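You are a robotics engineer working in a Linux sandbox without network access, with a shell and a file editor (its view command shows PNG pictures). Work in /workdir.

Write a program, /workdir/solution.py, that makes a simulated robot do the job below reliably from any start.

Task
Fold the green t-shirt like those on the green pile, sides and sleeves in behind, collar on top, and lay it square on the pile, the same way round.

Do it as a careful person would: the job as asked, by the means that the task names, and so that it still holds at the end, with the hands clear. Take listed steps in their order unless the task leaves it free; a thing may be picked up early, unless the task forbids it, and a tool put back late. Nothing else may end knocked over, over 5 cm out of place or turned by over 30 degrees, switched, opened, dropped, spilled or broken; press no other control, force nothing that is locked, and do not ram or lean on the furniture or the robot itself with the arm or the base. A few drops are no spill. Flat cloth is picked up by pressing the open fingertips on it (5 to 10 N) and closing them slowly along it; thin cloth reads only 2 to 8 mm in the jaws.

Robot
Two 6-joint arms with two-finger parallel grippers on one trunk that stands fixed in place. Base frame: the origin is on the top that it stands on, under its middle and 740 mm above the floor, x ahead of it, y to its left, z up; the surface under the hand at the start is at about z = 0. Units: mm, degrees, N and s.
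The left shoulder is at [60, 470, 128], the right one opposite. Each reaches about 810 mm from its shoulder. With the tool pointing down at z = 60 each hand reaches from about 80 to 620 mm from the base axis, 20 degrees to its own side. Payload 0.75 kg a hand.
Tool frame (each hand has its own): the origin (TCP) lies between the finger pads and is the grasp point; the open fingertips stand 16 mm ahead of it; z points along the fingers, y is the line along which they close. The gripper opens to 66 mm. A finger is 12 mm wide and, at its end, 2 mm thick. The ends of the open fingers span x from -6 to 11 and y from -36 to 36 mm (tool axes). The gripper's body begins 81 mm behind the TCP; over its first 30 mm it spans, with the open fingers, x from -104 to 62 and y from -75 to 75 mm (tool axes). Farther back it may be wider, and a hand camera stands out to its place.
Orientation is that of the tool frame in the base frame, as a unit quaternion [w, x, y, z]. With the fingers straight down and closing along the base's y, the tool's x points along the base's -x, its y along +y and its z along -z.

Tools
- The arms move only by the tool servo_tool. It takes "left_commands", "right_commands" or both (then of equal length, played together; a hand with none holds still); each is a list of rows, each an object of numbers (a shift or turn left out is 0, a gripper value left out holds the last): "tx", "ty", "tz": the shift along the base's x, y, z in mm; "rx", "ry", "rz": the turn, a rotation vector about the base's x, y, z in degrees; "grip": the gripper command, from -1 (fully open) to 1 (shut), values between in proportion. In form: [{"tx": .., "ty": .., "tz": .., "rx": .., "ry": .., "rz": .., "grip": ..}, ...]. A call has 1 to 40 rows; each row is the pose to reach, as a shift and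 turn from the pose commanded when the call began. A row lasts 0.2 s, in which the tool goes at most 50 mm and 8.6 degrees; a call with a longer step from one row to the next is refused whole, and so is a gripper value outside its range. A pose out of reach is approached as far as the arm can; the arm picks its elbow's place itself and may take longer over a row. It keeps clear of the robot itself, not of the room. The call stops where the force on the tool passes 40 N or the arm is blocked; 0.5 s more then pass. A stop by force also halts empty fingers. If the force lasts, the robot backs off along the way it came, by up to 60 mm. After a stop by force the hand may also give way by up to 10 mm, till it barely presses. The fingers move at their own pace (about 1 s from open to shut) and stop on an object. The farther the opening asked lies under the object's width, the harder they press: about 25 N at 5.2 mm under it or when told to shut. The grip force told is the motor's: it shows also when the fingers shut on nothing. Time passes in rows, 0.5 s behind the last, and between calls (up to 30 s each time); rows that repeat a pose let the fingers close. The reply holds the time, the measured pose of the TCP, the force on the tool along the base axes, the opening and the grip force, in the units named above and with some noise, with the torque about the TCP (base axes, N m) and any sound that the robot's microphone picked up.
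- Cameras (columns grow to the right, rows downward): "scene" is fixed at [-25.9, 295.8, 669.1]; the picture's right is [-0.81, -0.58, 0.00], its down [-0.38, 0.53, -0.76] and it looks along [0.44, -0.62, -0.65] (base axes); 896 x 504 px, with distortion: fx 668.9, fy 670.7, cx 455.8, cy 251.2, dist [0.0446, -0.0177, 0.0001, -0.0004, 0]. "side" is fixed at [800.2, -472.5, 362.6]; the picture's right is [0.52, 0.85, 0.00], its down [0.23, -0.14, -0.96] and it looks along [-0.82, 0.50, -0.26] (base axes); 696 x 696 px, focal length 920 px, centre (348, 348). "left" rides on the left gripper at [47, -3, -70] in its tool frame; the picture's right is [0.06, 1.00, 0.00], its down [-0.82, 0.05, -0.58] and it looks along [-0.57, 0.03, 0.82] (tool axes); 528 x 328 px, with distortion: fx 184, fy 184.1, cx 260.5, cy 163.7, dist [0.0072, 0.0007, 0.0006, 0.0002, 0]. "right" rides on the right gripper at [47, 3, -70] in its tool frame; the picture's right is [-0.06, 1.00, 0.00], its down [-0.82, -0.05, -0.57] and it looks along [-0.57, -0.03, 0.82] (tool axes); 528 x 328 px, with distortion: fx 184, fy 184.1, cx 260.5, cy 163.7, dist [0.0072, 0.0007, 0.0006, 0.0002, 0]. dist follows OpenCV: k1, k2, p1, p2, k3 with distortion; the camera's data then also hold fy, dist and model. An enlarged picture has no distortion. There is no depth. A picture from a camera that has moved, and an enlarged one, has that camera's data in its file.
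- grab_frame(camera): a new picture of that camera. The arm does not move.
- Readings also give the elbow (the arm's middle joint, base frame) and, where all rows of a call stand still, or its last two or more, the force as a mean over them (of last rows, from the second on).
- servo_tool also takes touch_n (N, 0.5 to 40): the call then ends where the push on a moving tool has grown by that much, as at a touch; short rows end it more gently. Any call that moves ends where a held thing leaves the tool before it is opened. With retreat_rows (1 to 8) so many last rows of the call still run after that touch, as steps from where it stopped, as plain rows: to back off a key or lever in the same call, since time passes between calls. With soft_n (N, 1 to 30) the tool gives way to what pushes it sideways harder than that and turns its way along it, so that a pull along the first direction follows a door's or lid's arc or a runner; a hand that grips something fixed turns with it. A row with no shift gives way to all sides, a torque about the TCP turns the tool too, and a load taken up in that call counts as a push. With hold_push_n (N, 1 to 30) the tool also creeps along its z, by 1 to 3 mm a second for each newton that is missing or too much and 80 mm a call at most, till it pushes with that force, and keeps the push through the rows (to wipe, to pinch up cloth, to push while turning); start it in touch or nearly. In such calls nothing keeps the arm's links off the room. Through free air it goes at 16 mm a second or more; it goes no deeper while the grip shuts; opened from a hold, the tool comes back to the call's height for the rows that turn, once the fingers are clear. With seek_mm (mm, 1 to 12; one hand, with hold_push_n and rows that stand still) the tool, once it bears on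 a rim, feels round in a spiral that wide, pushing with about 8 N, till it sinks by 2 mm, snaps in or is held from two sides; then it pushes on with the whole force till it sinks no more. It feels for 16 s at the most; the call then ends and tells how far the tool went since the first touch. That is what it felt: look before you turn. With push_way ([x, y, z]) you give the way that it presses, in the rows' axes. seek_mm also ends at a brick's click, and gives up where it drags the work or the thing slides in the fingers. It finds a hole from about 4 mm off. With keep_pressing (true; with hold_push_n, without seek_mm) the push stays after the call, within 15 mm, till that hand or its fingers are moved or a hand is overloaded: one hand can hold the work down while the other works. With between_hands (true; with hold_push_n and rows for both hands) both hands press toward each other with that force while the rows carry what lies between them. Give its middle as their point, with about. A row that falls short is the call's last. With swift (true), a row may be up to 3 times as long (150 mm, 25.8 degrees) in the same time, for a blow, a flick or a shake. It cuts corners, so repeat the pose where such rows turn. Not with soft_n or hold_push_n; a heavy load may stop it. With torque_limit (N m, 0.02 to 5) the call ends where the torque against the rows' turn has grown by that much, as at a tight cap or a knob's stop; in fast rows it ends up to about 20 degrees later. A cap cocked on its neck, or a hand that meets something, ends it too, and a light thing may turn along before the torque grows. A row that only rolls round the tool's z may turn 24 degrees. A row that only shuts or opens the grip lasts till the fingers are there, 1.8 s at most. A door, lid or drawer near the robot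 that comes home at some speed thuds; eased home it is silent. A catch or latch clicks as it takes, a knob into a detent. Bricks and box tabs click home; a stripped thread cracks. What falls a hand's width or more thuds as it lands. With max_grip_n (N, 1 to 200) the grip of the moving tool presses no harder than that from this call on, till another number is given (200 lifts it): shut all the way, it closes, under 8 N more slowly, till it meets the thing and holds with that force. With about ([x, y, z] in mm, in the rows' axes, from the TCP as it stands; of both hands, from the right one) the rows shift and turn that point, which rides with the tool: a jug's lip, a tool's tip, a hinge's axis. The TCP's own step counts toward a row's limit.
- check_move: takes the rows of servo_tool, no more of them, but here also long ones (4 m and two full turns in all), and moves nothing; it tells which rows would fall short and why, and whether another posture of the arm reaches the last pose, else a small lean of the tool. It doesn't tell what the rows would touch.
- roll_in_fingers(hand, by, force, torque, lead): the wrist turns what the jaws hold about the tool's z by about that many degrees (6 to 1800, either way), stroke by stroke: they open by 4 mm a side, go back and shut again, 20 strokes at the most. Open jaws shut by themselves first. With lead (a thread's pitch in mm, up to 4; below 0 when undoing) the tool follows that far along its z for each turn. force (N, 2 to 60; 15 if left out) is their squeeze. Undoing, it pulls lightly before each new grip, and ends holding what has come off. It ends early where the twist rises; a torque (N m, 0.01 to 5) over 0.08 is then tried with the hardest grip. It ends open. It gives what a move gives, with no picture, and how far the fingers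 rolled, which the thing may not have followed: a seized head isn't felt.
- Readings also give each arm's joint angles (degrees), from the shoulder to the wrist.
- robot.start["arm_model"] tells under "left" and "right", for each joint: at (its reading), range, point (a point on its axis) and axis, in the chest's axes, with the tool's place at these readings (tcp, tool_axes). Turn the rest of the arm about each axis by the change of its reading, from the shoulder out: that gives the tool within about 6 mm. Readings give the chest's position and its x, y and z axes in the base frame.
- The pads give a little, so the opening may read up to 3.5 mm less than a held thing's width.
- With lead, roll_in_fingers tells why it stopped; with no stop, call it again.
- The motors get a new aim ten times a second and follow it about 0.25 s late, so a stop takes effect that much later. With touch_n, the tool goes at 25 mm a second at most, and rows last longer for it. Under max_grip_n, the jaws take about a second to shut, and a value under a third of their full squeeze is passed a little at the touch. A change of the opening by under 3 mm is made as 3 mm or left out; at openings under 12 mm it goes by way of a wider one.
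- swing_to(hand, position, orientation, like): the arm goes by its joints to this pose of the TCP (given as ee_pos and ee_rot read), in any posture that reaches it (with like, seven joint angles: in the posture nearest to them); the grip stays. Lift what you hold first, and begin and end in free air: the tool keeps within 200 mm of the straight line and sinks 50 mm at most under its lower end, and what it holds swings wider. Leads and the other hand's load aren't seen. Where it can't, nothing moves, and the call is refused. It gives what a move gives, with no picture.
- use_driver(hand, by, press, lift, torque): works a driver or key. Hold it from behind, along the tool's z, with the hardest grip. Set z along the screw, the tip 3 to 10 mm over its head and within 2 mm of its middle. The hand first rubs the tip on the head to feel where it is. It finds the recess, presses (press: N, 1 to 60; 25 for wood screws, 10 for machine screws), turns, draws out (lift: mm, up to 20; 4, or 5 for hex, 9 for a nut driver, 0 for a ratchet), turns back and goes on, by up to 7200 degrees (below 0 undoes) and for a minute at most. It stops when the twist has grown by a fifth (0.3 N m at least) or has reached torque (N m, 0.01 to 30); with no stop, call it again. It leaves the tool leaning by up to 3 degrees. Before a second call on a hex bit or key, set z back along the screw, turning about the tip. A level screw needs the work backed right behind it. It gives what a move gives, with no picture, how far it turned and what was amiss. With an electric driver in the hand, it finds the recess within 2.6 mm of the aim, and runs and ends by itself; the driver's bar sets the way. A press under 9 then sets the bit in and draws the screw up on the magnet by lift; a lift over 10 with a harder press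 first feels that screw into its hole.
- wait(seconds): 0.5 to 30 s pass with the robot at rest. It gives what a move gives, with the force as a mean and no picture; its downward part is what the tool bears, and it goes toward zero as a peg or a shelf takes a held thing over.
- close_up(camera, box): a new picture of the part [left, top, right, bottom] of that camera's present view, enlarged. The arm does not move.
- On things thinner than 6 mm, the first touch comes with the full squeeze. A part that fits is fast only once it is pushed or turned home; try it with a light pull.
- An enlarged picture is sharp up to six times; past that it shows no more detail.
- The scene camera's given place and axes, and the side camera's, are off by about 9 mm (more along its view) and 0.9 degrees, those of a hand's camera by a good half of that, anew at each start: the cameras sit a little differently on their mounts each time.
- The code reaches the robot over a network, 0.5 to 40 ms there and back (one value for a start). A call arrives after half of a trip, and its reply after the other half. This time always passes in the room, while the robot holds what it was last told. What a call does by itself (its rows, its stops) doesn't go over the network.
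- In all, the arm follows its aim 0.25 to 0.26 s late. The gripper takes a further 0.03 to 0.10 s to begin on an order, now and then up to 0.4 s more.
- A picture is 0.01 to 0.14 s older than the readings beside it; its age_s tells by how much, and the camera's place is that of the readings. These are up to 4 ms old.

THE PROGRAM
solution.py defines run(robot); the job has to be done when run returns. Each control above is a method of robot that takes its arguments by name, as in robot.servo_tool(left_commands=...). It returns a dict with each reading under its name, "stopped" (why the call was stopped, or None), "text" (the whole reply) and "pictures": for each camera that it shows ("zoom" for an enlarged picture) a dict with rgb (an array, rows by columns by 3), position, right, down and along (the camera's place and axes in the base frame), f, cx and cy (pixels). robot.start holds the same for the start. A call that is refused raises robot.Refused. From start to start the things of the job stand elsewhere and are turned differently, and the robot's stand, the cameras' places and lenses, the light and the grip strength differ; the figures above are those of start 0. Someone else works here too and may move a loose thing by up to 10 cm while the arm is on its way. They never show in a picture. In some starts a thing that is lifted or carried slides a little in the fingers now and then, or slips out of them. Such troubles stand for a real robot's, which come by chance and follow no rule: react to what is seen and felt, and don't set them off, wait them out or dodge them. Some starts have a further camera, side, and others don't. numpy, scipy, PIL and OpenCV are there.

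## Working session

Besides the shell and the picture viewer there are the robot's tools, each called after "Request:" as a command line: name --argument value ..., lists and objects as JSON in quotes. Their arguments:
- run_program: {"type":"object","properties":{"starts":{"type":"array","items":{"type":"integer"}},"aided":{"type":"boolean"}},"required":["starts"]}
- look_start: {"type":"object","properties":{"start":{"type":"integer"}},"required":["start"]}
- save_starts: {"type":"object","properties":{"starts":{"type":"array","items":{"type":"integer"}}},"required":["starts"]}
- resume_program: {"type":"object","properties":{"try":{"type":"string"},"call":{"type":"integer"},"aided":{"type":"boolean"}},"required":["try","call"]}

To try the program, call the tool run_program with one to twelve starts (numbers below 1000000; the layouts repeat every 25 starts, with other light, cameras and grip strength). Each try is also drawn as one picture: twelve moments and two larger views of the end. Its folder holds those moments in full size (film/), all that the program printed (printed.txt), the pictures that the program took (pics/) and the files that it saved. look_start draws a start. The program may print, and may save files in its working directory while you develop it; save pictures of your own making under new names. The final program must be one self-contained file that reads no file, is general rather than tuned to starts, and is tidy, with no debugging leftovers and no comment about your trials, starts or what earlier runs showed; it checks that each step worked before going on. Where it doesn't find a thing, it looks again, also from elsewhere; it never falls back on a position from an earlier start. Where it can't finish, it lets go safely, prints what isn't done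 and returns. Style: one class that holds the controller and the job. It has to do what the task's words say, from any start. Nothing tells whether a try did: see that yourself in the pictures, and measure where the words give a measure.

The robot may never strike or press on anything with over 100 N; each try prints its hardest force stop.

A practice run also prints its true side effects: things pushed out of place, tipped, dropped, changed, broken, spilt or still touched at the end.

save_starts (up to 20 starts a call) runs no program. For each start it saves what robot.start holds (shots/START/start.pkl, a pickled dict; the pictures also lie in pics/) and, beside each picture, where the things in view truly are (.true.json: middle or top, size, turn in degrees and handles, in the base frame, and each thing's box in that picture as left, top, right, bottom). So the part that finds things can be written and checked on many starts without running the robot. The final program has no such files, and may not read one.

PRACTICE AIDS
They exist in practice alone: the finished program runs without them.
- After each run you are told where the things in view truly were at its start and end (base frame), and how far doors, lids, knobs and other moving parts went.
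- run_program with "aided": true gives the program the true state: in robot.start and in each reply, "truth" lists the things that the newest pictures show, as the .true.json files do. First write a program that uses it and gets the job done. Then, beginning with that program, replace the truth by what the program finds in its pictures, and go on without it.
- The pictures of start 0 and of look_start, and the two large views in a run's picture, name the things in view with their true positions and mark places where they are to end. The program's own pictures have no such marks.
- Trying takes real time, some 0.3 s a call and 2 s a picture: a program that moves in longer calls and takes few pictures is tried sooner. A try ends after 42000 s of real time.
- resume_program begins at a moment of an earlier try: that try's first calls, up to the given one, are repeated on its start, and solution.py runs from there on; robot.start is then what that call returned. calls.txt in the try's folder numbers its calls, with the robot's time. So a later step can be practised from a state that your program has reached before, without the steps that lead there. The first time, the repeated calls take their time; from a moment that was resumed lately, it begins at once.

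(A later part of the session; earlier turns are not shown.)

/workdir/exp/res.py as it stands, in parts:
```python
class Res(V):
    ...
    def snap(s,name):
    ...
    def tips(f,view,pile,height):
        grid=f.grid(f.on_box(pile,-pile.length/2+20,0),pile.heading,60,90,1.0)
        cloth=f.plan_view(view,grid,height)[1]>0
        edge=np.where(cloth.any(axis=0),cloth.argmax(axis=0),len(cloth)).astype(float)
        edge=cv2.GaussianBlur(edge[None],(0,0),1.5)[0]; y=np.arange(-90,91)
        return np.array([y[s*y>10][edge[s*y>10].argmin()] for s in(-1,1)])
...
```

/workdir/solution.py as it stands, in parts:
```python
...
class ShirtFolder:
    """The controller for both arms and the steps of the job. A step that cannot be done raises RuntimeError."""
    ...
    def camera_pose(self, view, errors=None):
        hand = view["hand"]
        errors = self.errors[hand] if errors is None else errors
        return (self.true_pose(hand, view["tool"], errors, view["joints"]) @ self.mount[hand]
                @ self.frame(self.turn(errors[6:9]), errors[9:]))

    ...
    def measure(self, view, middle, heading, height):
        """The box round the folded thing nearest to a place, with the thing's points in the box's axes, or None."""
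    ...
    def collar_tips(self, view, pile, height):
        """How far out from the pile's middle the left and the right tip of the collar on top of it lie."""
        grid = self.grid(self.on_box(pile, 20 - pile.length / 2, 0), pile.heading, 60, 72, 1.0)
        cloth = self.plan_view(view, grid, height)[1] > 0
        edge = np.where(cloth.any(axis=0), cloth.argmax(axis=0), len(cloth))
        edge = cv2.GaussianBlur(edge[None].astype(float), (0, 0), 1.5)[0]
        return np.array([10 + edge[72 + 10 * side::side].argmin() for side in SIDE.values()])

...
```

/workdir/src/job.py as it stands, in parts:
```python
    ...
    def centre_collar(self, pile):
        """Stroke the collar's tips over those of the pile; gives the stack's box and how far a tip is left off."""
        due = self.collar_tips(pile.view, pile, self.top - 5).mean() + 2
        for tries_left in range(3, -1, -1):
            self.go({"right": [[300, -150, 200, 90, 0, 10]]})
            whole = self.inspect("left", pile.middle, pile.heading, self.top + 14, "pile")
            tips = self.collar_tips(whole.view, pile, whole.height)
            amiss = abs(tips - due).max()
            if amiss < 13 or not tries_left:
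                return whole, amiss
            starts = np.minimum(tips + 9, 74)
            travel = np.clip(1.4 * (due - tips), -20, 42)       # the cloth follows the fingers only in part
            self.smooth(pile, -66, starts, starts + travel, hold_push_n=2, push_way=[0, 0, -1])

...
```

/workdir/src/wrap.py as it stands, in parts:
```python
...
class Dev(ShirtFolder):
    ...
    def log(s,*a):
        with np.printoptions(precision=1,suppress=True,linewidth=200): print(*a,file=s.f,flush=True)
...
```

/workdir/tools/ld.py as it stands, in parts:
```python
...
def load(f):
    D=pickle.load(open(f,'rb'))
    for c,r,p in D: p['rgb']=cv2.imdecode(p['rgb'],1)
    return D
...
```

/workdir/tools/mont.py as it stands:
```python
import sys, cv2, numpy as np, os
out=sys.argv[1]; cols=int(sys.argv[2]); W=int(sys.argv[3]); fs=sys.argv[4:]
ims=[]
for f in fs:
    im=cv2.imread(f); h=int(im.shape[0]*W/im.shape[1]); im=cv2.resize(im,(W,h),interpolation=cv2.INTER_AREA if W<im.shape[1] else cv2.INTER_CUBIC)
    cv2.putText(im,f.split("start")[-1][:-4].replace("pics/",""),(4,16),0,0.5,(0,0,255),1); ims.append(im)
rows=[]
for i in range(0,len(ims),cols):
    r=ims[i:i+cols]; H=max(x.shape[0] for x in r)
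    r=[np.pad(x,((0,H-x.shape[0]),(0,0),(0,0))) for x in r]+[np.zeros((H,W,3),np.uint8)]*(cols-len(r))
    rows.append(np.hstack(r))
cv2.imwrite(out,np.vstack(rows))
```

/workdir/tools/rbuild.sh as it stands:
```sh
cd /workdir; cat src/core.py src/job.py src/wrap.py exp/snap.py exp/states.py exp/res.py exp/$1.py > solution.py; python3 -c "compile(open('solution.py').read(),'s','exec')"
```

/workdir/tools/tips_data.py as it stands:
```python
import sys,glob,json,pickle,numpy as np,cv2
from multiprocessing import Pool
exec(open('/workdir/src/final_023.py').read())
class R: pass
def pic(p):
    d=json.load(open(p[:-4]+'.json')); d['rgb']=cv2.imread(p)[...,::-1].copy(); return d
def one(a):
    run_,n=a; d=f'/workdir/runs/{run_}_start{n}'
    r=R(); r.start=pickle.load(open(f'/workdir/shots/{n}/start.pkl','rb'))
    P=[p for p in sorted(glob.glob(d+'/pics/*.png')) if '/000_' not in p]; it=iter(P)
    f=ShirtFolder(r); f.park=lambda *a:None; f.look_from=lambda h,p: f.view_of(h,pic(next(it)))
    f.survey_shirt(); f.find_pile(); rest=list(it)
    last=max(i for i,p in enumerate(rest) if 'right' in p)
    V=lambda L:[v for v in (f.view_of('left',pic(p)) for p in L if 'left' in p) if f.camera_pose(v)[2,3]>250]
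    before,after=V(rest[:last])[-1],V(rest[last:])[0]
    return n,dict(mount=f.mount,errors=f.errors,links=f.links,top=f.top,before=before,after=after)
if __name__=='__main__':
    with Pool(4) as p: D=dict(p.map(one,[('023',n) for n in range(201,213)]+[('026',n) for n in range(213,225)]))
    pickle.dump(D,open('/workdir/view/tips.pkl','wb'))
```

```bash
cd /workdir && cat > view/t037.txt <<'E'
225 388 282 396 282 292 298 389 280 80
226 374 283 376 298 272 263 374 297 106
227 247 269 256 268 150 281 250 271 84
228 350 247 359 259 256 253 355 251 93
229 358 368 369 370 264 372 359 369 88
230 359 378 358 377 250 369 359 378 93
231 317 309 330 324 228 275 322 317 115
232 357 386 360 383 254 400 356 385 79
233 349 352 358 363 250 324 352 359 111
234 271 291 279 291 176 323 273 292 72
235 384 286 399 296 287 280 386 291 98
236 305 345 311 349 201 337 300 343 90
E
python3 tools/judge.py 037 view/t037.txt && python3 tools/mont.py view/m.jpg 4 420 view/j/start22[5-9].jpg view/j/start23[0-6].jpg; for n in 230 233; do ls runs/037_start$n/pics/*.png | sed 's/.*\///' | tail -n 18 | tr '\n' ' '; echo; done
```

```text
225 stack 215x177 (pile 226x176) turn  2.0 | true mid   7   3 neck  -99   1 | pile moved 2
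226 stack 221x190 (pile 224x175) turn  2.0 | true mid   2   0 neck -107  -5 | pile moved 14
227 stack 220x187 (pile 225x178) turn  1.5 | true mid   6  -2 neck -100  -1 | pile moved 4
228 stack 217x199 (pile 224x177) turn  2.0 | true mid   4   8 neck  -99   7 | pile moved 6
229 stack 218x194 (pile 222x177) turn  1.0 | true mid  10   1 neck  -95  -0 | pile moved 1
230 stack 220x192 (pile 222x180) turn -1.5 | true mid  -1  -1 neck -109  -3 | pile moved 0
231 stack 228x202 (pile 222x181) turn  0.0 | true mid  10   3 neck -103   2 | pile moved 9
232 stack 218x183 (pile 224x177) turn  0.0 | true mid   4  -1 neck -103  -5 | pile moved 1
233 stack 231x188 (pile 226x179) turn  2.0 | true mid   7   2 neck -108   4 | pile moved 8
234 stack 222x191 (pile 224x177) turn  0.0 | true mid   6   1 neck -102  -0 | pile moved 2
235 stack 225x186 (pile 222x178) turn -3.0 | true mid  14   3 neck -100   3 | pile moved 5
236 stack 223x179 (pile 222x176) turn  3.5 | true mid  11   6 neck  -99  -6 | pile moved 5
062_left.png 067_right.png 079_right.png 082_right.png 086_right.png 087_left.png 090_right.png 091_left.png 107_right.png 116_right.png 121_left.png 133_left.png 136_right.png 139_right.png 140_left.png 166_left.png 177_left.png 191_left.png 
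065_left.png 070_right.png 081_right.png 084_right.png 088_right.png 089_left.png 092_right.png 093_left.png 109_right.png 118_right.png 123_left.png 135_left.png 138_right.png 141_right.png 142_left.png 168_left.png 179_left.png 192_left.png 
```

View /workdir/view/m.jpg

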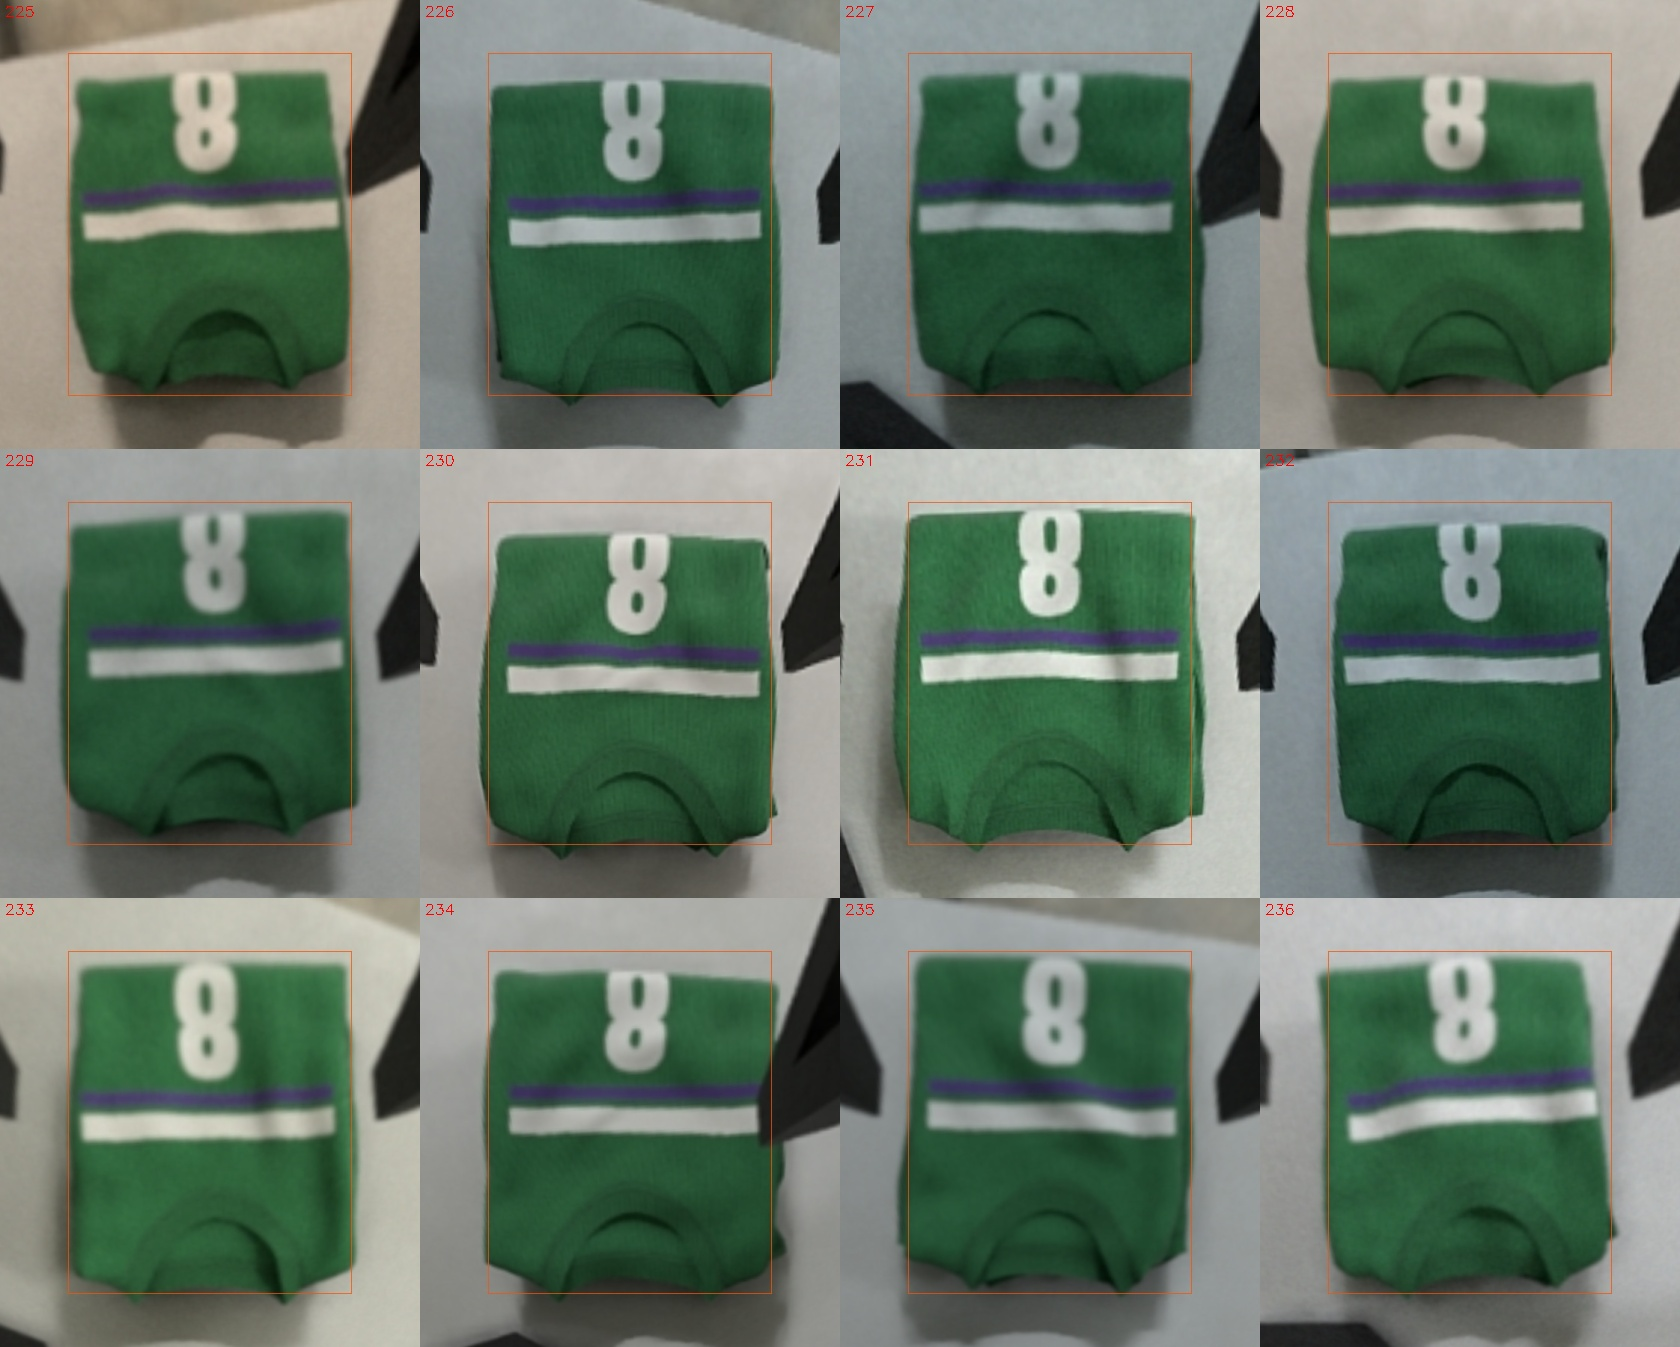

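Request:
run_program --starts '[237,238,239,240,241,242,243,244,245,246,247,248]'

```text
start 237: the program ran to its end; ended at 239 s after 151 calls; force stops 0; side effects: none; picture: runs/039_start237/film.png
truly, at the start (base frame, mm): green t-shirt middle [279.0, -100.0, 2.0], its own corners (two of the hem, then the upper outer ends) [[510.0, 67.0, 2.0], [511.0, -266.0, 2.0], [164.0, -352.0, 3.0], [164.0, 153.0, 3.0]], the middle of its top edge [76.0, -100.0, 2.0], 100% lying open; folded green t-shirt middle [388.0, 244.0, 31.0], turned 103.0 degrees; folded green t-shirt middle [386.0, 246.0, 10.0], turned 100.0 degrees
truly, at the end (base frame, mm): green t-shirt middle [396.0, 260.0, 54.0], its own corners (two of the hem, then the upper outer ends) [[309.0, 204.0, 54.0], [305.0, 238.0, 53.0], [383.0, 198.0, 51.0], [377.0, 294.0, 54.0]], the middle of its top edge [291.0, 241.0, 56.0], 26% lying open; folded green t-shirt middle [391.0, 251.0, 31.0], turned 101.0 degrees; folded green t-shirt middle [388.0, 247.0, 10.0], turned 100.0 degrees
The shirt lies folded on the pile.

start 238: the program ran to its end; ended at 242 s after 154 calls; force stops 0; side effects: none; picture: runs/039_start238/film.png
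truly, at the start (base frame, mm): green t-shirt middle [279.0, -100.0, 2.0], its own corners (two of the hem, then the upper outer ends) [[510.0, 67.0, 2.0], [510.0, -266.0, 2.0], [164.0, -352.0, 3.0], [164.0, 152.0, 3.0]], the middle of its top edge [76.0, -100.0, 2.0], 100% lying open; folded green t-shirt middle [296.0, 381.0, 31.0], turned 72.0 degrees; folded green t-shirt middle [301.0, 388.0, 10.0], turned 70.0 degrees
truly, at the end (base frame, mm): green t-shirt middle [305.0, 378.0, 53.0], its own corners (two of the hem, then the upper outer ends) [[191.0, 372.0, 50.0], [220.0, 455.0, 56.0], [271.0, 344.0, 48.0], [297.0, 428.0, 55.0]], the middle of its top edge [208.0, 411.0, 50.0], 28% lying open; folded green t-shirt middle [297.0, 376.0, 31.0], turned 70.0 degrees; folded green t-shirt middle [298.0, 376.0, 10.0], turned 69.0 degrees
The shirt lies folded on the pile.

start 239: the program ran to its end; ended at 263 s after 171 calls; force stops 0; side effects: none; picture: runs/039_start239/film.png
truly, at the start (base frame, mm): green t-shirt middle [279.0, -100.0, 2.0], its own corners (two of the hem, then the upper outer ends) [[510.0, 67.0, 2.0], [510.0, -266.0, 2.0], [164.0, -352.0, 3.0], [164.0, 152.0, 3.0]], the middle of its top edge [76.0, -100.0, 2.0], 100% lying open; folded green t-shirt middle [314.0, 266.0, 31.0], turned 88.0 degrees; folded green t-shirt middle [316.0, 277.0, 10.0], turned 85.0 degrees
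truly, at the end (base frame, mm): green t-shirt middle [318.0, 274.0, 53.0], its own corners (two of the hem, then the upper outer ends) [[227.0, 241.0, 50.0], [231.0, 335.0, 46.0], [286.0, 231.0, 49.0], [297.0, 321.0, 56.0]], the middle of its top edge [215.0, 283.0, 43.0], 27% lying open; folded green t-shirt middle [317.0, 271.0, 31.0], turned 88.0 degrees; folded green t-shirt middle [316.0, 274.0, 10.0], turned 88.0 degrees
The shirt lies folded on the pile.

start 240: the program ran to its end; ended at 234 s after 154 calls; force stops 0; side effects: none; picture: runs/039_start240/film.png
truly, at the start (base frame, mm): green t-shirt middle [279.0, -100.0, 2.0], its own corners (two of the hem, then the upper outer ends) [[510.0, 67.0, 2.0], [511.0, -266.0, 2.0], [164.0, -352.0, 3.0], [164.0, 153.0, 3.0]], the middle of its top edge [76.0, -100.0, 2.0], 100% lying open; folded green t-shirt middle [287.0, 329.0, 31.0], turned 74.0 degrees; folded green t-shirt middle [292.0, 337.0, 10.0], turned 72.0 degrees
truly, at the end (base frame, mm): green t-shirt middle [297.0, 325.0, 52.0], its own corners (two of the hem, then the upper outer ends) [[180.0, 316.0, 47.0], [221.0, 409.0, 47.0], [264.0, 306.0, 47.0], [312.0, 359.0, 51.0]], the middle of its top edge [192.0, 362.0, 43.0], 29% lying open; folded green t-shirt middle [289.0, 330.0, 31.0], turned 71.0 degrees; folded green t-shirt middle [287.0, 326.0, 10.0], turned 70.0 degrees
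The shirt lies folded on the pile.

start 241: the program ran to its end; ended at 258 s after 154 calls; force stops 0; side effects: none; picture: runs/039_start241/film.png
truly, at the start (base frame, mm): green t-shirt middle [279.0, -100.0, 2.0], its own corners (two of the hem, then the upper outer ends) [[510.0, 67.0, 2.0], [510.0, -266.0, 2.0], [164.0, -352.0, 3.0], [164.0, 152.0, 3.0]], the middle of its top edge [76.0, -100.0, 2.0], 100% lying open; folded green t-shirt middle [376.0, 331.0, 31.0], turned 108.0 degrees; folded green t-shirt middle [374.0, 336.0, 10.0], turned 106.0 degrees
truly, at the end (base frame, mm): green t-shirt middle [387.0, 348.0, 53.0], its own corners (two of the hem, then the upper outer ends) [[295.0, 269.0, 53.0], [285.0, 342.0, 50.0], [385.0, 302.0, 47.0], [379.0, 374.0, 51.0]], the middle of its top edge [292.0, 314.0, 48.0], 27% lying open; folded green t-shirt middle [378.0, 340.0, 31.0], turned 108.0 degrees; folded green t-shirt middle [376.0, 338.0, 10.0], turned 106.0 degrees
The shirt lies folded on the pile.

start 242: the program ran to its end; ended at 243 s after 151 calls; force stops 0; side effects: none; picture: runs/039_start242/film.png
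truly, at the start (base frame, mm): green t-shirt middle [279.0, -100.0, 2.0], its own corners (two of the hem, then the upper outer ends) [[510.0, 67.0, 2.0], [510.0, -266.0, 2.0], [164.0, -352.0, 3.0], [164.0, 152.0, 3.0]], the middle of its top edge [76.0, -100.0, 2.0], 100% lying open; folded green t-shirt middle [360.0, 307.0, 31.0], turned 96.0 degrees; folded green t-shirt middle [358.0, 311.0, 10.0], turned 93.0 degrees
truly, at the end (base frame, mm): green t-shirt middle [367.0, 310.0, 53.0], its own corners (two of the hem, then the upper outer ends) [[274.0, 268.0, 43.0], [274.0, 336.0, 48.0], [346.0, 270.0, 51.0], [351.0, 338.0, 50.0]], the middle of its top edge [260.0, 289.0, 44.0], 28% lying open; folded green t-shirt middle [366.0, 307.0, 31.0], turned 95.0 degrees; folded green t-shirt middle [362.0, 306.0, 10.0], turned 93.0 degrees
The shirt lies folded on the pile.

start 243: the program ran to its end; ended at 231 s after 151 calls; force stops 0; side effects: none; picture: runs/039_start243/film.png
truly, at the start (base frame, mm): green t-shirt middle [279.0, -100.0, 2.0], its own corners (two of the hem, then the upper outer ends) [[510.0, 67.0, 2.0], [510.0, -266.0, 2.0], [164.0, -352.0, 3.0], [164.0, 152.0, 3.0]], the middle of its top edge [76.0, -100.0, 2.0], 100% lying open; folded green t-shirt middle [400.0, 289.0, 31.0], turned 96.0 degrees; folded green t-shirt middle [398.0, 293.0, 10.0], turned 94.0 degrees
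truly, at the end (base frame, mm): green t-shirt middle [411.0, 295.0, 53.0], its own corners (two of the hem, then the upper outer ends) [[314.0, 256.0, 43.0], [316.0, 318.0, 44.0], [384.0, 242.0, 52.0], [386.0, 347.0, 55.0]], the middle of its top edge [318.0, 294.0, 48.0], 26% lying open; folded green t-shirt middle [406.0, 295.0, 31.0], turned 95.0 degrees; folded green t-shirt middle [403.0, 292.0, 10.0], turned 94.0 degrees
The shirt lies folded on the pile.

start 244: the program ran to its end; ended at 239 s after 154 calls; force stops 0; side effects: none; picture: runs/039_start244/film.png
truly, at the start (base frame, mm): green t-shirt middle [279.0, -100.0, 2.0], its own corners (two of the hem, then the upper outer ends) [[510.0, 67.0, 2.0], [510.0, -266.0, 2.0], [164.0, -352.0, 3.0], [164.0, 152.0, 3.0]], the middle of its top edge [76.0, -100.0, 2.0], 100% lying open; folded green t-shirt middle [350.0, 352.0, 31.0], turned 58.0 degrees; folded green t-shirt middle [357.0, 354.0, 10.0], turned 55.0 degrees
truly, at the end (base frame, mm): green t-shirt middle [357.0, 340.0, 54.0], its own corners (two of the hem, then the upper outer ends) [[271.0, 367.0, 49.0], [315.0, 435.0, 53.0], [359.0, 329.0, 46.0], [372.0, 363.0, 61.0]], the middle of its top edge [268.0, 412.0, 44.0], 29% lying open; folded green t-shirt middle [340.0, 347.0, 31.0], turned 55.0 degrees; folded green t-shirt middle [343.0, 344.0, 10.0], turned 54.0 degrees
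The shirt lies folded on the pile.

start 245: the program ran to its end; ended at 235 s after 151 calls; force stops 0; side effects: none; picture: runs/039_start245/film.png
truly, at the start (base frame, mm): green t-shirt middle [279.0, -100.0, 2.0], its own corners (two of the hem, then the upper outer ends) [[510.0, 67.0, 2.0], [511.0, -266.0, 2.0], [164.0, -352.0, 3.0], [164.0, 153.0, 3.0]], the middle of its top edge [76.0, -100.0, 2.0], 100% lying open; folded green t-shirt middle [320.0, 260.0, 31.0], turned 87.0 degrees; folded green t-shirt middle [322.0, 271.0, 10.0], turned 84.0 degrees
truly, at the end (base frame, mm): green t-shirt middle [337.0, 271.0, 53.0], its own corners (two of the hem, then the upper outer ends) [[252.0, 252.0, 48.0], [238.0, 324.0, 43.0], [319.0, 233.0, 51.0], [321.0, 281.0, 50.0]], the middle of its top edge [225.0, 278.0, 43.0], 28% lying open; folded green t-shirt middle [324.0, 259.0, 31.0], turned 86.0 degrees; folded green t-shirt middle [324.0, 265.0, 10.0], turned 85.0 degrees
The shirt lies folded on the pile.

start 246: the program ran to its end; ended at 232 s after 151 calls; force stops 0; side effects: none; picture: runs/039_start246/film.png
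truly, at the start (base frame, mm): green t-shirt middle [279.0, -100.0, 2.0], its own corners (two of the hem, then the upper outer ends) [[510.0, 67.0, 2.0], [510.0, -266.0, 2.0], [164.0, -352.0, 3.0], [164.0, 152.0, 3.0]], the middle of its top edge [76.0, -100.0, 2.0], 100% lying open; folded green t-shirt middle [261.0, 280.0, 31.0], turned 80.0 degrees; folded green t-shirt middle [265.0, 292.0, 10.0], turned 77.0 degrees
truly, at the end (base frame, mm): green t-shirt middle [268.0, 276.0, 54.0], its own corners (two of the hem, then the upper outer ends) [[167.0, 260.0, 46.0], [177.0, 301.0, 56.0], [240.0, 250.0, 46.0], [261.0, 325.0, 56.0]], the middle of its top edge [169.0, 305.0, 59.0], 27% lying open; folded green t-shirt middle [261.0, 282.0, 31.0], turned 79.0 degrees; folded green t-shirt middle [261.0, 287.0, 10.0], turned 77.0 degrees
The shirt lies folded on the pile.

start 247: the program ran to its end; ended at 235 s after 151 calls; force stops 0; side effects: none; picture: runs/039_start247/film.png
truly, at the start (base frame, mm): green t-shirt middle [279.0, -100.0, 2.0], its own corners (two of the hem, then the upper outer ends) [[510.0, 67.0, 2.0], [510.0, -266.0, 2.0], [164.0, -352.0, 3.0], [164.0, 152.0, 3.0]], the middle of its top edge [76.0, -100.0, 2.0], 100% lying open; folded green t-shirt middle [338.0, 300.0, 31.0], turned 92.0 degrees; folded green t-shirt middle [338.0, 307.0, 10.0], turned 90.0 degrees
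truly, at the end (base frame, mm): green t-shirt middle [355.0, 297.0, 55.0], its own corners (two of the hem, then the upper outer ends) [[262.0, 295.0, 57.0], [271.0, 333.0, 48.0], [320.0, 239.0, 54.0], [336.0, 339.0, 56.0]], the middle of its top edge [247.0, 287.0, 51.0], 25% lying open; folded green t-shirt middle [340.0, 307.0, 31.0], turned 92.0 degrees; folded green t-shirt middle [339.0, 306.0, 10.0], turned 90.0 degrees
The shirt lies folded on the pile.

start 248: the program ran to its end; ended at 233 s after 154 calls; force stops 0; side effects: none; picture: runs/039_start248/film.png
truly, at the start (base frame, mm): green t-shirt middle [279.0, -100.0, 2.0], its own corners (two of the hem, then the upper outer ends) [[510.0, 67.0, 2.0], [510.0, -266.0, 2.0], [164.0, -352.0, 3.0], [164.0, 152.0, 3.0]], the middle of its top edge [76.0, -100.0, 2.0], 100% lying open; folded green t-shirt middle [325.0, 319.0, 31.0], turned 75.0 degrees; folded green t-shirt middle [329.0, 327.0, 10.0], turned 72.0 degrees
truly, at the end (base frame, mm): green t-shirt middle [337.0, 319.0, 52.0], its own corners (two of the hem, then the upper outer ends) [[214.0, 306.0, 46.0], [263.0, 395.0, 48.0], [300.0, 293.0, 47.0], [337.0, 358.0, 51.0]], the middle of its top edge [236.0, 361.0, 43.0], 29% lying open; folded green t-shirt middle [332.0, 322.0, 31.0], turned 72.0 degrees; folded green t-shirt middle [331.0, 320.0, 10.0], turned 70.0 degrees
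The shirt lies folded on the pile.
```

Request:
save_starts --starts '[237,238,239,240,241,242,243,244,245,246,247,248]'

```text
shots/237: start.pkl, pics/000_scene.true.json, pics/000_right.true.json, pics/000_left.true.json, pics/000_side.true.json
shots/238: start.pkl, pics/000_scene.true.json, pics/000_right.true.json, pics/000_left.true.json, pics/000_side.true.json
shots/239: start.pkl, pics/000_scene.true.json, pics/000_right.true.json, pics/000_left.true.json, pics/000_side.true.json
shots/240: start.pkl, pics/000_scene.true.json, pics/000_right.true.json, pics/000_left.true.json, pics/000_side.true.json
shots/241: start.pkl, pics/000_scene.true.json, pics/000_right.true.json, pics/000_left.true.json, pics/000_side.true.json
shots/242: start.pkl, pics/000_scene.true.json, pics/000_right.true.json, pics/000_left.true.json, pics/000_side.true.json
shots/243: start.pkl, pics/000_scene.true.json, pics/000_right.true.json, pics/000_left.true.json, pics/000_side.true.json
shots/244: start.pkl, pics/000_scene.true.json, pics/000_right.true.json, pics/000_left.true.json, pics/000_side.true.json
shots/245: start.pkl, pics/000_scene.true.json, pics/000_right.true.json, pics/000_left.true.json, pics/000_side.true.json
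shots/246: start.pkl, pics/000_scene.true.json, pics/000_right.true.json, pics/000_left.true.json, pics/000_side.true.json
shots/247: start.pkl, pics/000_scene.true.json, pics/000_right.true.json, pics/000_left.true.json, pics/000_side.true.json
shots/248: start.pkl, pics/000_scene.true.json, pics/000_right.true.json, pics/000_left.true.json, pics/000_side.true.json
```

```bash
cd /workdir && cat > view/t039.txt <<'E'
237 388 244 396 260 291 241 391 251 101
238 296 381 305 378 208 411 297 376 70
239 314 266 318 274 215 283 317 271 88
240 287 329 297 325 192 362 289 330 71
241 376 331 387 348 292 314 378 340 108
242 360 307 367 310 260 289 366 307 95
243 400 289 411 295 318 294 406 295 95
244 350 352 357 340 268 412 340 347 55
245 320 260 337 271 225 278 324 259 86
246 261 280 268 276 169 305 261 282 79
247 338 300 355 297 247 287 340 307 92
248 325 319 337 319 236 361 332 322 72
E
python3 tools/judge.py 039 view/t039.txt && python3 tools/mont.py view/m.jpg 4 420 view/j/start23[7-9].jpg view/j/start24[0-8].jpg; ls runs/039_start239/pics/*.png | sed 's/.*\///' | tr '\n' ' '; echo;  ls runs/039_start245/pics/*.png | sed 's/.*\///' | tr '\n' ' '
```

```text
237 stack 215x181 (pile 222x175) turn  3.5 | true mid   7   8 neck -100   9 | pile moved 8
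238 stack 217x192 (pile 226x177) turn -1.0 | true mid   7   5 neck  -96   2 | pile moved 5
239 stack 214x191 (pile 224x177) turn -2.0 | true mid   1   3 neck -102   8 | pile moved 6
240 stack 227x203 (pile 224x179) turn -3.5 | true mid   9  -2 neck -102  -1 | pile moved 2
241 stack 216x193 (pile 224x177) turn  0.0 | true mid  11   5 neck  -90   2 | pile moved 9
242 stack 220x192 (pile 226x181) turn -1.0 | true mid   1   3 neck -107  -9 | pile moved 6
243 stack 214x183 (pile 220x176) turn -1.0 | true mid   5  -0 neck  -88   7 | pile moved 8
244 stack 225x197 (pile 222x177) turn -3.0 | true mid  18   4 neck  -96  12 | pile moved 11
245 stack 223x189 (pile 222x178) turn  2.5 | true mid  12  13 neck -100  12 | pile moved 4
246 stack 220x189 (pile 224x177) turn  0.0 | true mid   8  -5 neck  -95   5 | pile moved 2
247 stack 221x176 (pile 224x175) turn -0.5 | true mid  15 -11 neck  -94 -17 | pile moved 7
248 stack 223x196 (pile 220x177) turn -5.0 | true mid   6  -1 neck -103   7 | pile moved 8
000_left.png 000_right.png 000_scene.png 000_side.png 005_right.png 008_right.png 012_right.png 015_right.png 019_right.png 024_left.png 028_left.png 031_left.png 035_left.png 040_left.png 043_left.png 047_left.png 050_left.png 061_left.png 066_right.png 078_right.png 081_right.png 085_right.png 086_left.png 089_right.png 090_left.png 106_right.png 115_right.png 120_left.png 132_left.png 135_right.png 138_right.png 139_left.png 165_left.png 176_left.png 187_left.png 200_left.png 
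000_left.png 000_right.png 000_scene.png 000_side.png 005_right.png 008_right.png 012_right.png 015_right.png 019_right.png 024_left.png 028_left.png 031_left.png 035_left.png 040_left.png 043_left.png 047_left.png 050_left.png 062_left.png 067_right.png 078_right.png 081_right.png 085_right.png 086_left.png 089_right.png 090_left.png 105_right.png 115_right.png 119_left.png 131_left.png 134_right.png 137_right.png 138_left.png 164_left.png 177_left.png 
```

View /workdir/view/m.jpg

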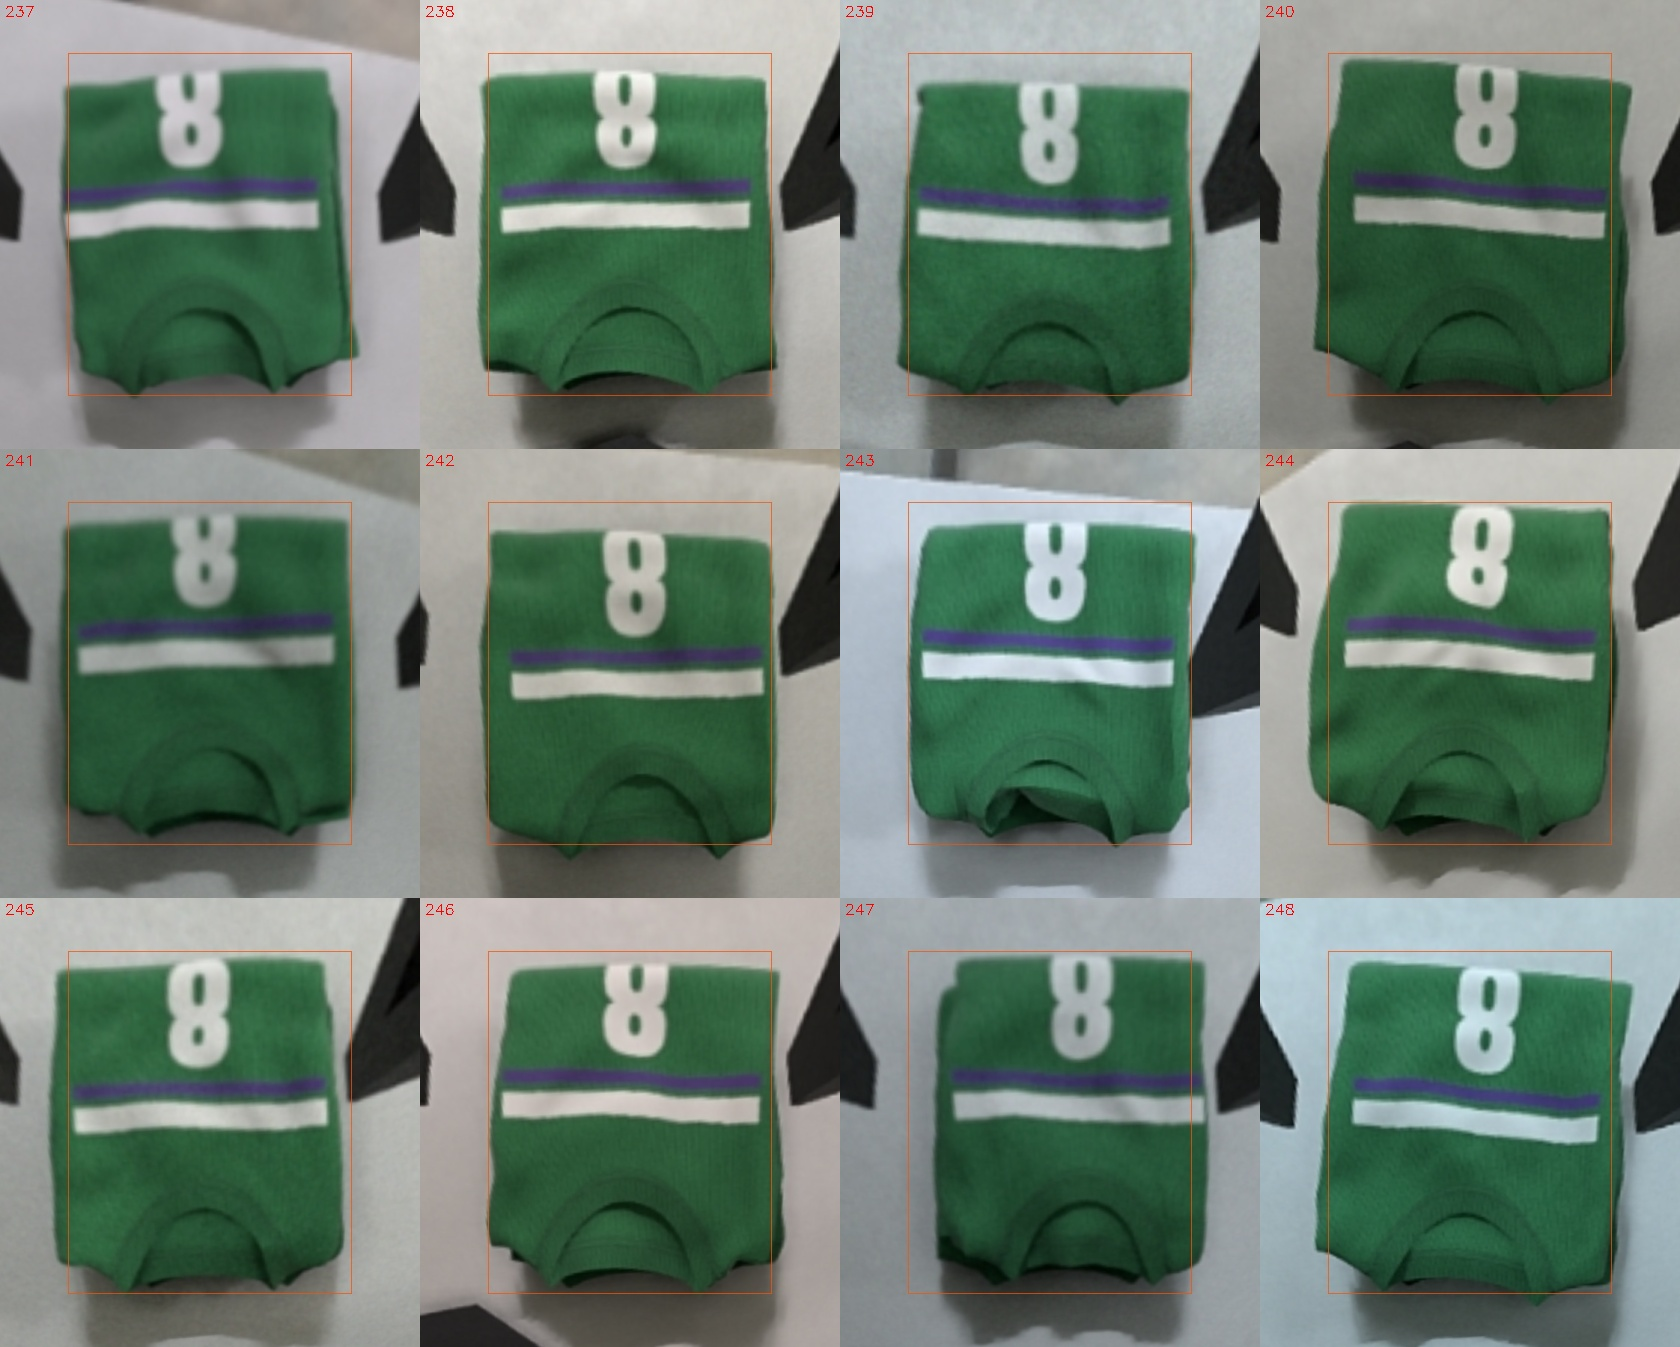

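```bash
cd /workdir && sed -i "s/\[('023',n) for n in range(201,213)\]+\[('026',n) for n in range(213,225)\]/[('023',n) for n in range(201,213)]+[('026',n) for n in range(213,225)]+[('037',n) for n in range(225,237)]+[('039',n) for n in range(237,249)]/" tools/tips_data.py && python3 tools/tips_data.py && python3 - <<'E'
import pickle,numpy as np
exec(open('/workdir/solution.py').read())
D=pickle.load(open('/workdir/view/tips.pkl','rb'))
for n,d in D.items():
    f=ShirtFolder.__new__(ShirtFolder); f.mount,f.errors,f.links,f.top,f.pile=d['mount'],d['errors'],d['links'],d['top'],1
    pile=f.measure(d['before'],f.camera_pose(d['before'])[:2,3]+[90,0],0,f.top-10)
    due=f.collar_tips(pile.view,pile,f.top-5).mean()+2; t=f.collar_tips(d['after'],pile,f.top+14)
    if abs(t-due).max()>=10 or 2*due-t.sum()>4: print(n,due,t,'off',abs(t-due).max(),'slack',2*due-t.sum())
E
python3 tools/state.py 026:215 023:203 039:243 023:210 > exp/states.py; tail -n 22 runs/039_start243/calls.txt | head -12; tail -n 22 runs/023_start210/calls.txt | head -12
```

```text
202 49.5 [35 64] off 14.5 slack 0.0
203 50.0 [60 21] off 29.0 slack 19.0
208 49.5 [44 40] off 9.5 slack 15.0
209 49.5 [43 46] off 6.5 slack 10.0
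210 49.5 [42 38] off 11.5 slack 19.0
214 50.0 [42 52] off 8.0 slack 6.0
215 49.0 [60 20] off 29.0 slack 18.0
220 50.0 [63 39] off 13.0 slack -2.0
222 50.0 [43 50] off 7.0 slack 7.0
225 50.0 [43 52] off 7.0 slack 5.0
230 50.0 [35 67] off 17.0 slack -2.0
233 49.5 [62 39] off 12.5 slack -2.0
237 50.0 [54 40] off 10.0 slack 6.0
239 50.5 [39 38] off 12.5 slack 24.0
241 50.0 [42 48] off 8.0 slack 10.0
242 50.0 [40 61] off 11.0 slack -1.0
243 49.5 [44 39] off 10.5 slack 16.0
244 49.0 [43 37] off 12.0 slack 18.0
245 50.0 [60 40] off 10.0 slack 0.0
246 49.5 [44 42] off 7.5 slack 13.0
247 49.5 [43 49] off 6.5 slack 7.0
130 200.6 s servo_tool
131 201.8 s servo_tool
132 203.2 s servo_tool
133 203.9 s servo_tool
134 205.0 s servo_tool
135 207.1 s servo_tool
136 210.2 s servo_tool
137 211.2 s wait
138 211.2 s grab_frame
139 213.8 s servo_tool
140 217.1 s servo_tool
141 218.2 s servo_tool
130 210.3 s servo_tool
131 211.3 s servo_tool
132 212.7 s servo_tool
133 213.4 s servo_tool
134 214.9 s servo_tool
135 219.1 s servo_tool
136 222.2 s servo_tool
137 223.2 s wait
138 223.3 s grab_frame
139 224.6 s servo_tool
140 228.0 s servo_tool
141 229.1 s servo_tool215 ['/123_left.png', '/134_left.png', '/168_left.png', '/181_left.png'] {'heading': -16.0, 'height': 33.0, 'middle': [293.7469190744436, 324.10092709757464], 'length': 225.07631386812864, 'width': 178.84476419579113} {'heading': 8.5, 'height': 33.0, 'middle': [275.1353478648403, 143.59947290412555], 'length': 223.40506543229358, 'width': 178.02298017428956} {'heading': -4.5, 'height': 12.0, 'middle': [262.8780663189725, -132.20517586027364], 'length': 222.91577339546137, 'width': 190.09115066284167}
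203 ['/120_left.png', '/132_left.png', '/165_left.png', '/178_left.png'] {'heading': 4.5, 'height': 31.0, 'middle': [352.0923204049843, 249.96861244418324], 'length': 219.647980469267, 'width': 175.5620434097541} {'heading': 8.0, 'height': 31.0, 'middle': [359.9437183992337, 145.47557272305102], 'length': 220.17822959716483, 'width': 175.18011972159854} {'heading': -10.5, 'height': 12.0, 'middle': [253.94618637172456, -116.96002087219172], 'length': 218.2897465202435, 'width': 178.8753186255597}
243 ['/120_left.png', '/132_left.png', '/165_left.png', '/179_left.png'] {'heading': 6.5, 'height': 31.0, 'middle': [404.7215985847562, 288.17321155630964], 'length': 221.30223370176276, 'width': 175.89390366731394} {'heading': 10.5, 'height': 31.0, 'middle': [420.0245381155637, 143.5240456543607], 'length': 221.28167685868925, 'width': 176.83264687986036} {'heading': -2.5, 'height': 12.0, 'middle': [259.07202852133156, -127.85663865469319], 'length': 221.36471380683335, 'width': 179.91267275006234}
210 ['/122_left.png', '/134_left.png', '/167_left.png', '/181_left.png'] {'heading': 7.5, 'height': 31.0, 'middle': [392.1142961779945, 285.2889202786968], 'length': 220.75707190615827, 'width': 176.38298210788415} {'heading': 10.0, 'height': 31.0, 'middle': [406.52812801998505, 148.71366887459084], 'length': 221.10473921180557, 'width': 175.25389097017143} {'heading': -6.5, 'height': 12.0, 'middle': [259.1868783029076, -129.40008360896547], 'length': 228.57340363771866, 'width': 192.7219361365172}
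```

```bash
cd /workdir && python3 - <<'E'
p='src/job.py'; s=open(p).read()
s=s.replace('''            amiss = abs(tips - due).max()
''','''            amiss = max(*abs(tips - due), np.sum(due - tips))   # off to a side, or puckered between the tips
''').replace("gives the stack's box and how far a tip is left off.","gives the stack's box and how far they are left off.")
open(p,'w').write(s)
E
cat > exp/e27.py <<'E'
class T(Res):
    def collar_tips(s,view,pile,height):
        if view is None: return np.array([45,50])
        t=super().collar_tips(view,pile,height); s.log('TIPS',t); return t
def run(robot):
    s=T(robot,N); pile=s.at; pile.view=None; s.yaw={'left':-80.,'right':100.}
    s.snap=lambda n:None
    whole,amiss=s.centre_collar(pile); s.log('AMISS',amiss)
    del s.snap; s.snap('end')
E
bash tools/rbuild.sh e27; echo "N=243" >> solution.py
```

```text
(no output)
```

Request:
resume_program --try "039_start243" --call 134 --aided true

```text
start 243: the program crashed; ended at 211 s after 4 calls; force stops 0; side effects: sports pile was pushed out of place; picture: runs/041_start243/film.png
truly, at the start (base frame, mm): green t-shirt middle [279.0, -100.0, 2.0], its own corners (two of the hem, then the upper outer ends) [[510.0, 67.0, 2.0], [510.0, -266.0, 2.0], [164.0, -352.0, 3.0], [164.0, 152.0, 3.0]], the middle of its top edge [76.0, -100.0, 2.0], 100% lying open; folded green t-shirt middle [400.0, 289.0, 31.0], turned 96.0 degrees; folded green t-shirt middle [398.0, 293.0, 10.0], turned 94.0 degrees
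truly, at the end (base frame, mm): green t-shirt middle [420.0, 146.0, 53.0], its own corners (two of the hem, then the upper outer ends) [[326.0, 101.0, 43.0], [324.0, 163.0, 44.0], [397.0, 91.0, 52.0], [392.0, 196.0, 55.0]], the middle of its top edge [327.0, 138.0, 48.0], 25% lying open; folded green t-shirt middle [416.0, 145.0, 31.0], turned 99.0 degrees; folded green t-shirt middle [414.0, 145.0, 10.0], turned 97.0 degrees
Traceback (most recent call last):
  File "solution.py", line 1071, in run
    whole,amiss=s.centre_collar(pile); s.log('AMISS',amiss)
                ~~~~~~~~~~~~~~~^^^^^^
  File "solution.py", line 854, in centre_collar
    whole = self.inspect("left", pile.middle, pile.heading, self.top + 14, "pile")
  File "solution.py", line 961, in inspect
    s.plan(name,m,a,height,150,140,(229,189)); s.tell(name)
    ~~~~~~^^^^^^^^^^^^^^^^^^^^^^^^^^^^^^^^^^^
  File "solution.py", line 953, in plan
    s.save(name+'_top',im)
           ~~~~^~~~~~~
TypeError: unsupported operand type(s) for +: 'NoneType' and 'str'
```

```bash
cd /workdir && echo "N=210" >> solution.py
```

```text
(no output)
```

Request:
resume_program --try "023_start210" --call 134 --aided true

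```text
start 210: the program crashed; ended at 221 s after 4 calls; force stops 0; side effects: sports pile was pushed out of place; picture: runs/042_start210/film.png
truly, at the start (base frame, mm): green t-shirt middle [279.0, -100.0, 2.0], its own corners (two of the hem, then the upper outer ends) [[510.0, 67.0, 2.0], [510.0, -266.0, 2.0], [164.0, -352.0, 3.0], [164.0, 152.0, 3.0]], the middle of its top edge [76.0, -100.0, 2.0], 100% lying open; folded green t-shirt middle [384.0, 286.0, 31.0], turned 98.0 degrees; folded green t-shirt middle [382.0, 289.0, 10.0], turned 96.0 degrees
truly, at the end (base frame, mm): green t-shirt middle [414.0, 156.0, 53.0], its own corners (two of the hem, then the upper outer ends) [[324.0, 96.0, 44.0], [308.0, 186.0, 43.0], [404.0, 110.0, 48.0], [411.0, 187.0, 51.0]], the middle of its top edge [308.0, 148.0, 43.0], 28% lying open; folded green t-shirt middle [401.0, 150.0, 31.0], turned 100.0 degrees; folded green t-shirt middle [399.0, 150.0, 10.0], turned 97.0 degrees
Traceback (most recent call last):
  File "solution.py", line 1071, in run
    whole,amiss=s.centre_collar(pile); s.log('AMISS',amiss)
                ~~~~~~~~~~~~~~~^^^^^^
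  File "solution.py", line 854, in centre_collar
    whole = self.inspect("left", pile.middle, pile.heading, self.top + 14, "pile")
  File "solution.py", line 961, in inspect
    s.plan(name,m,a,height,150,140,(229,189)); s.tell(name)
    ~~~~~~^^^^^^^^^^^^^^^^^^^^^^^^^^^^^^^^^^^
  File "solution.py", line 953, in plan
    s.save(name+'_top',im)
           ~~~~^~~~~~~
TypeError: unsupported operand type(s) for +: 'NoneType' and 'str'
```

```bash
cd /workdir; cp src/final_037.py solution.py; A=$(ls -d runs/04*_start243 | tail -1); B=$(ls -d runs/04*_start210 | tail -1); for d in $A $B; do cut -c1-220 $d/log.txt | grep -E "SNAP|REL|TIPS|BOX|no |AMISS|TEXT"; done; python3 tools/mont.py view/m.jpg 5 340 $(ls $A/v*.jpg $B/v*.jpg | grep -v sm_side)
```

```text
BOX None [414.9 145.7] 5.5 L 213.8 W 182.8 fill 0.724 collar -5.2 top 41.0
BOX None [405.7 153.6] 10.0 L 220.0 W 195.0 fill 0.723 collar -4.5 top 41.0ls: cannot access 'runs/041_start243/v*.jpg': No such file or directory
ls: cannot access 'runs/042_start210/v*.jpg': No such file or directory
Traceback (most recent call last):
  File "/workdir/tools/mont.py", line 12, in <module>
    cv2.imwrite(out,np.vstack(rows))
                    ~~~~~~~~~^^^^^^
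ValueError: need at least one array to concatenate
```

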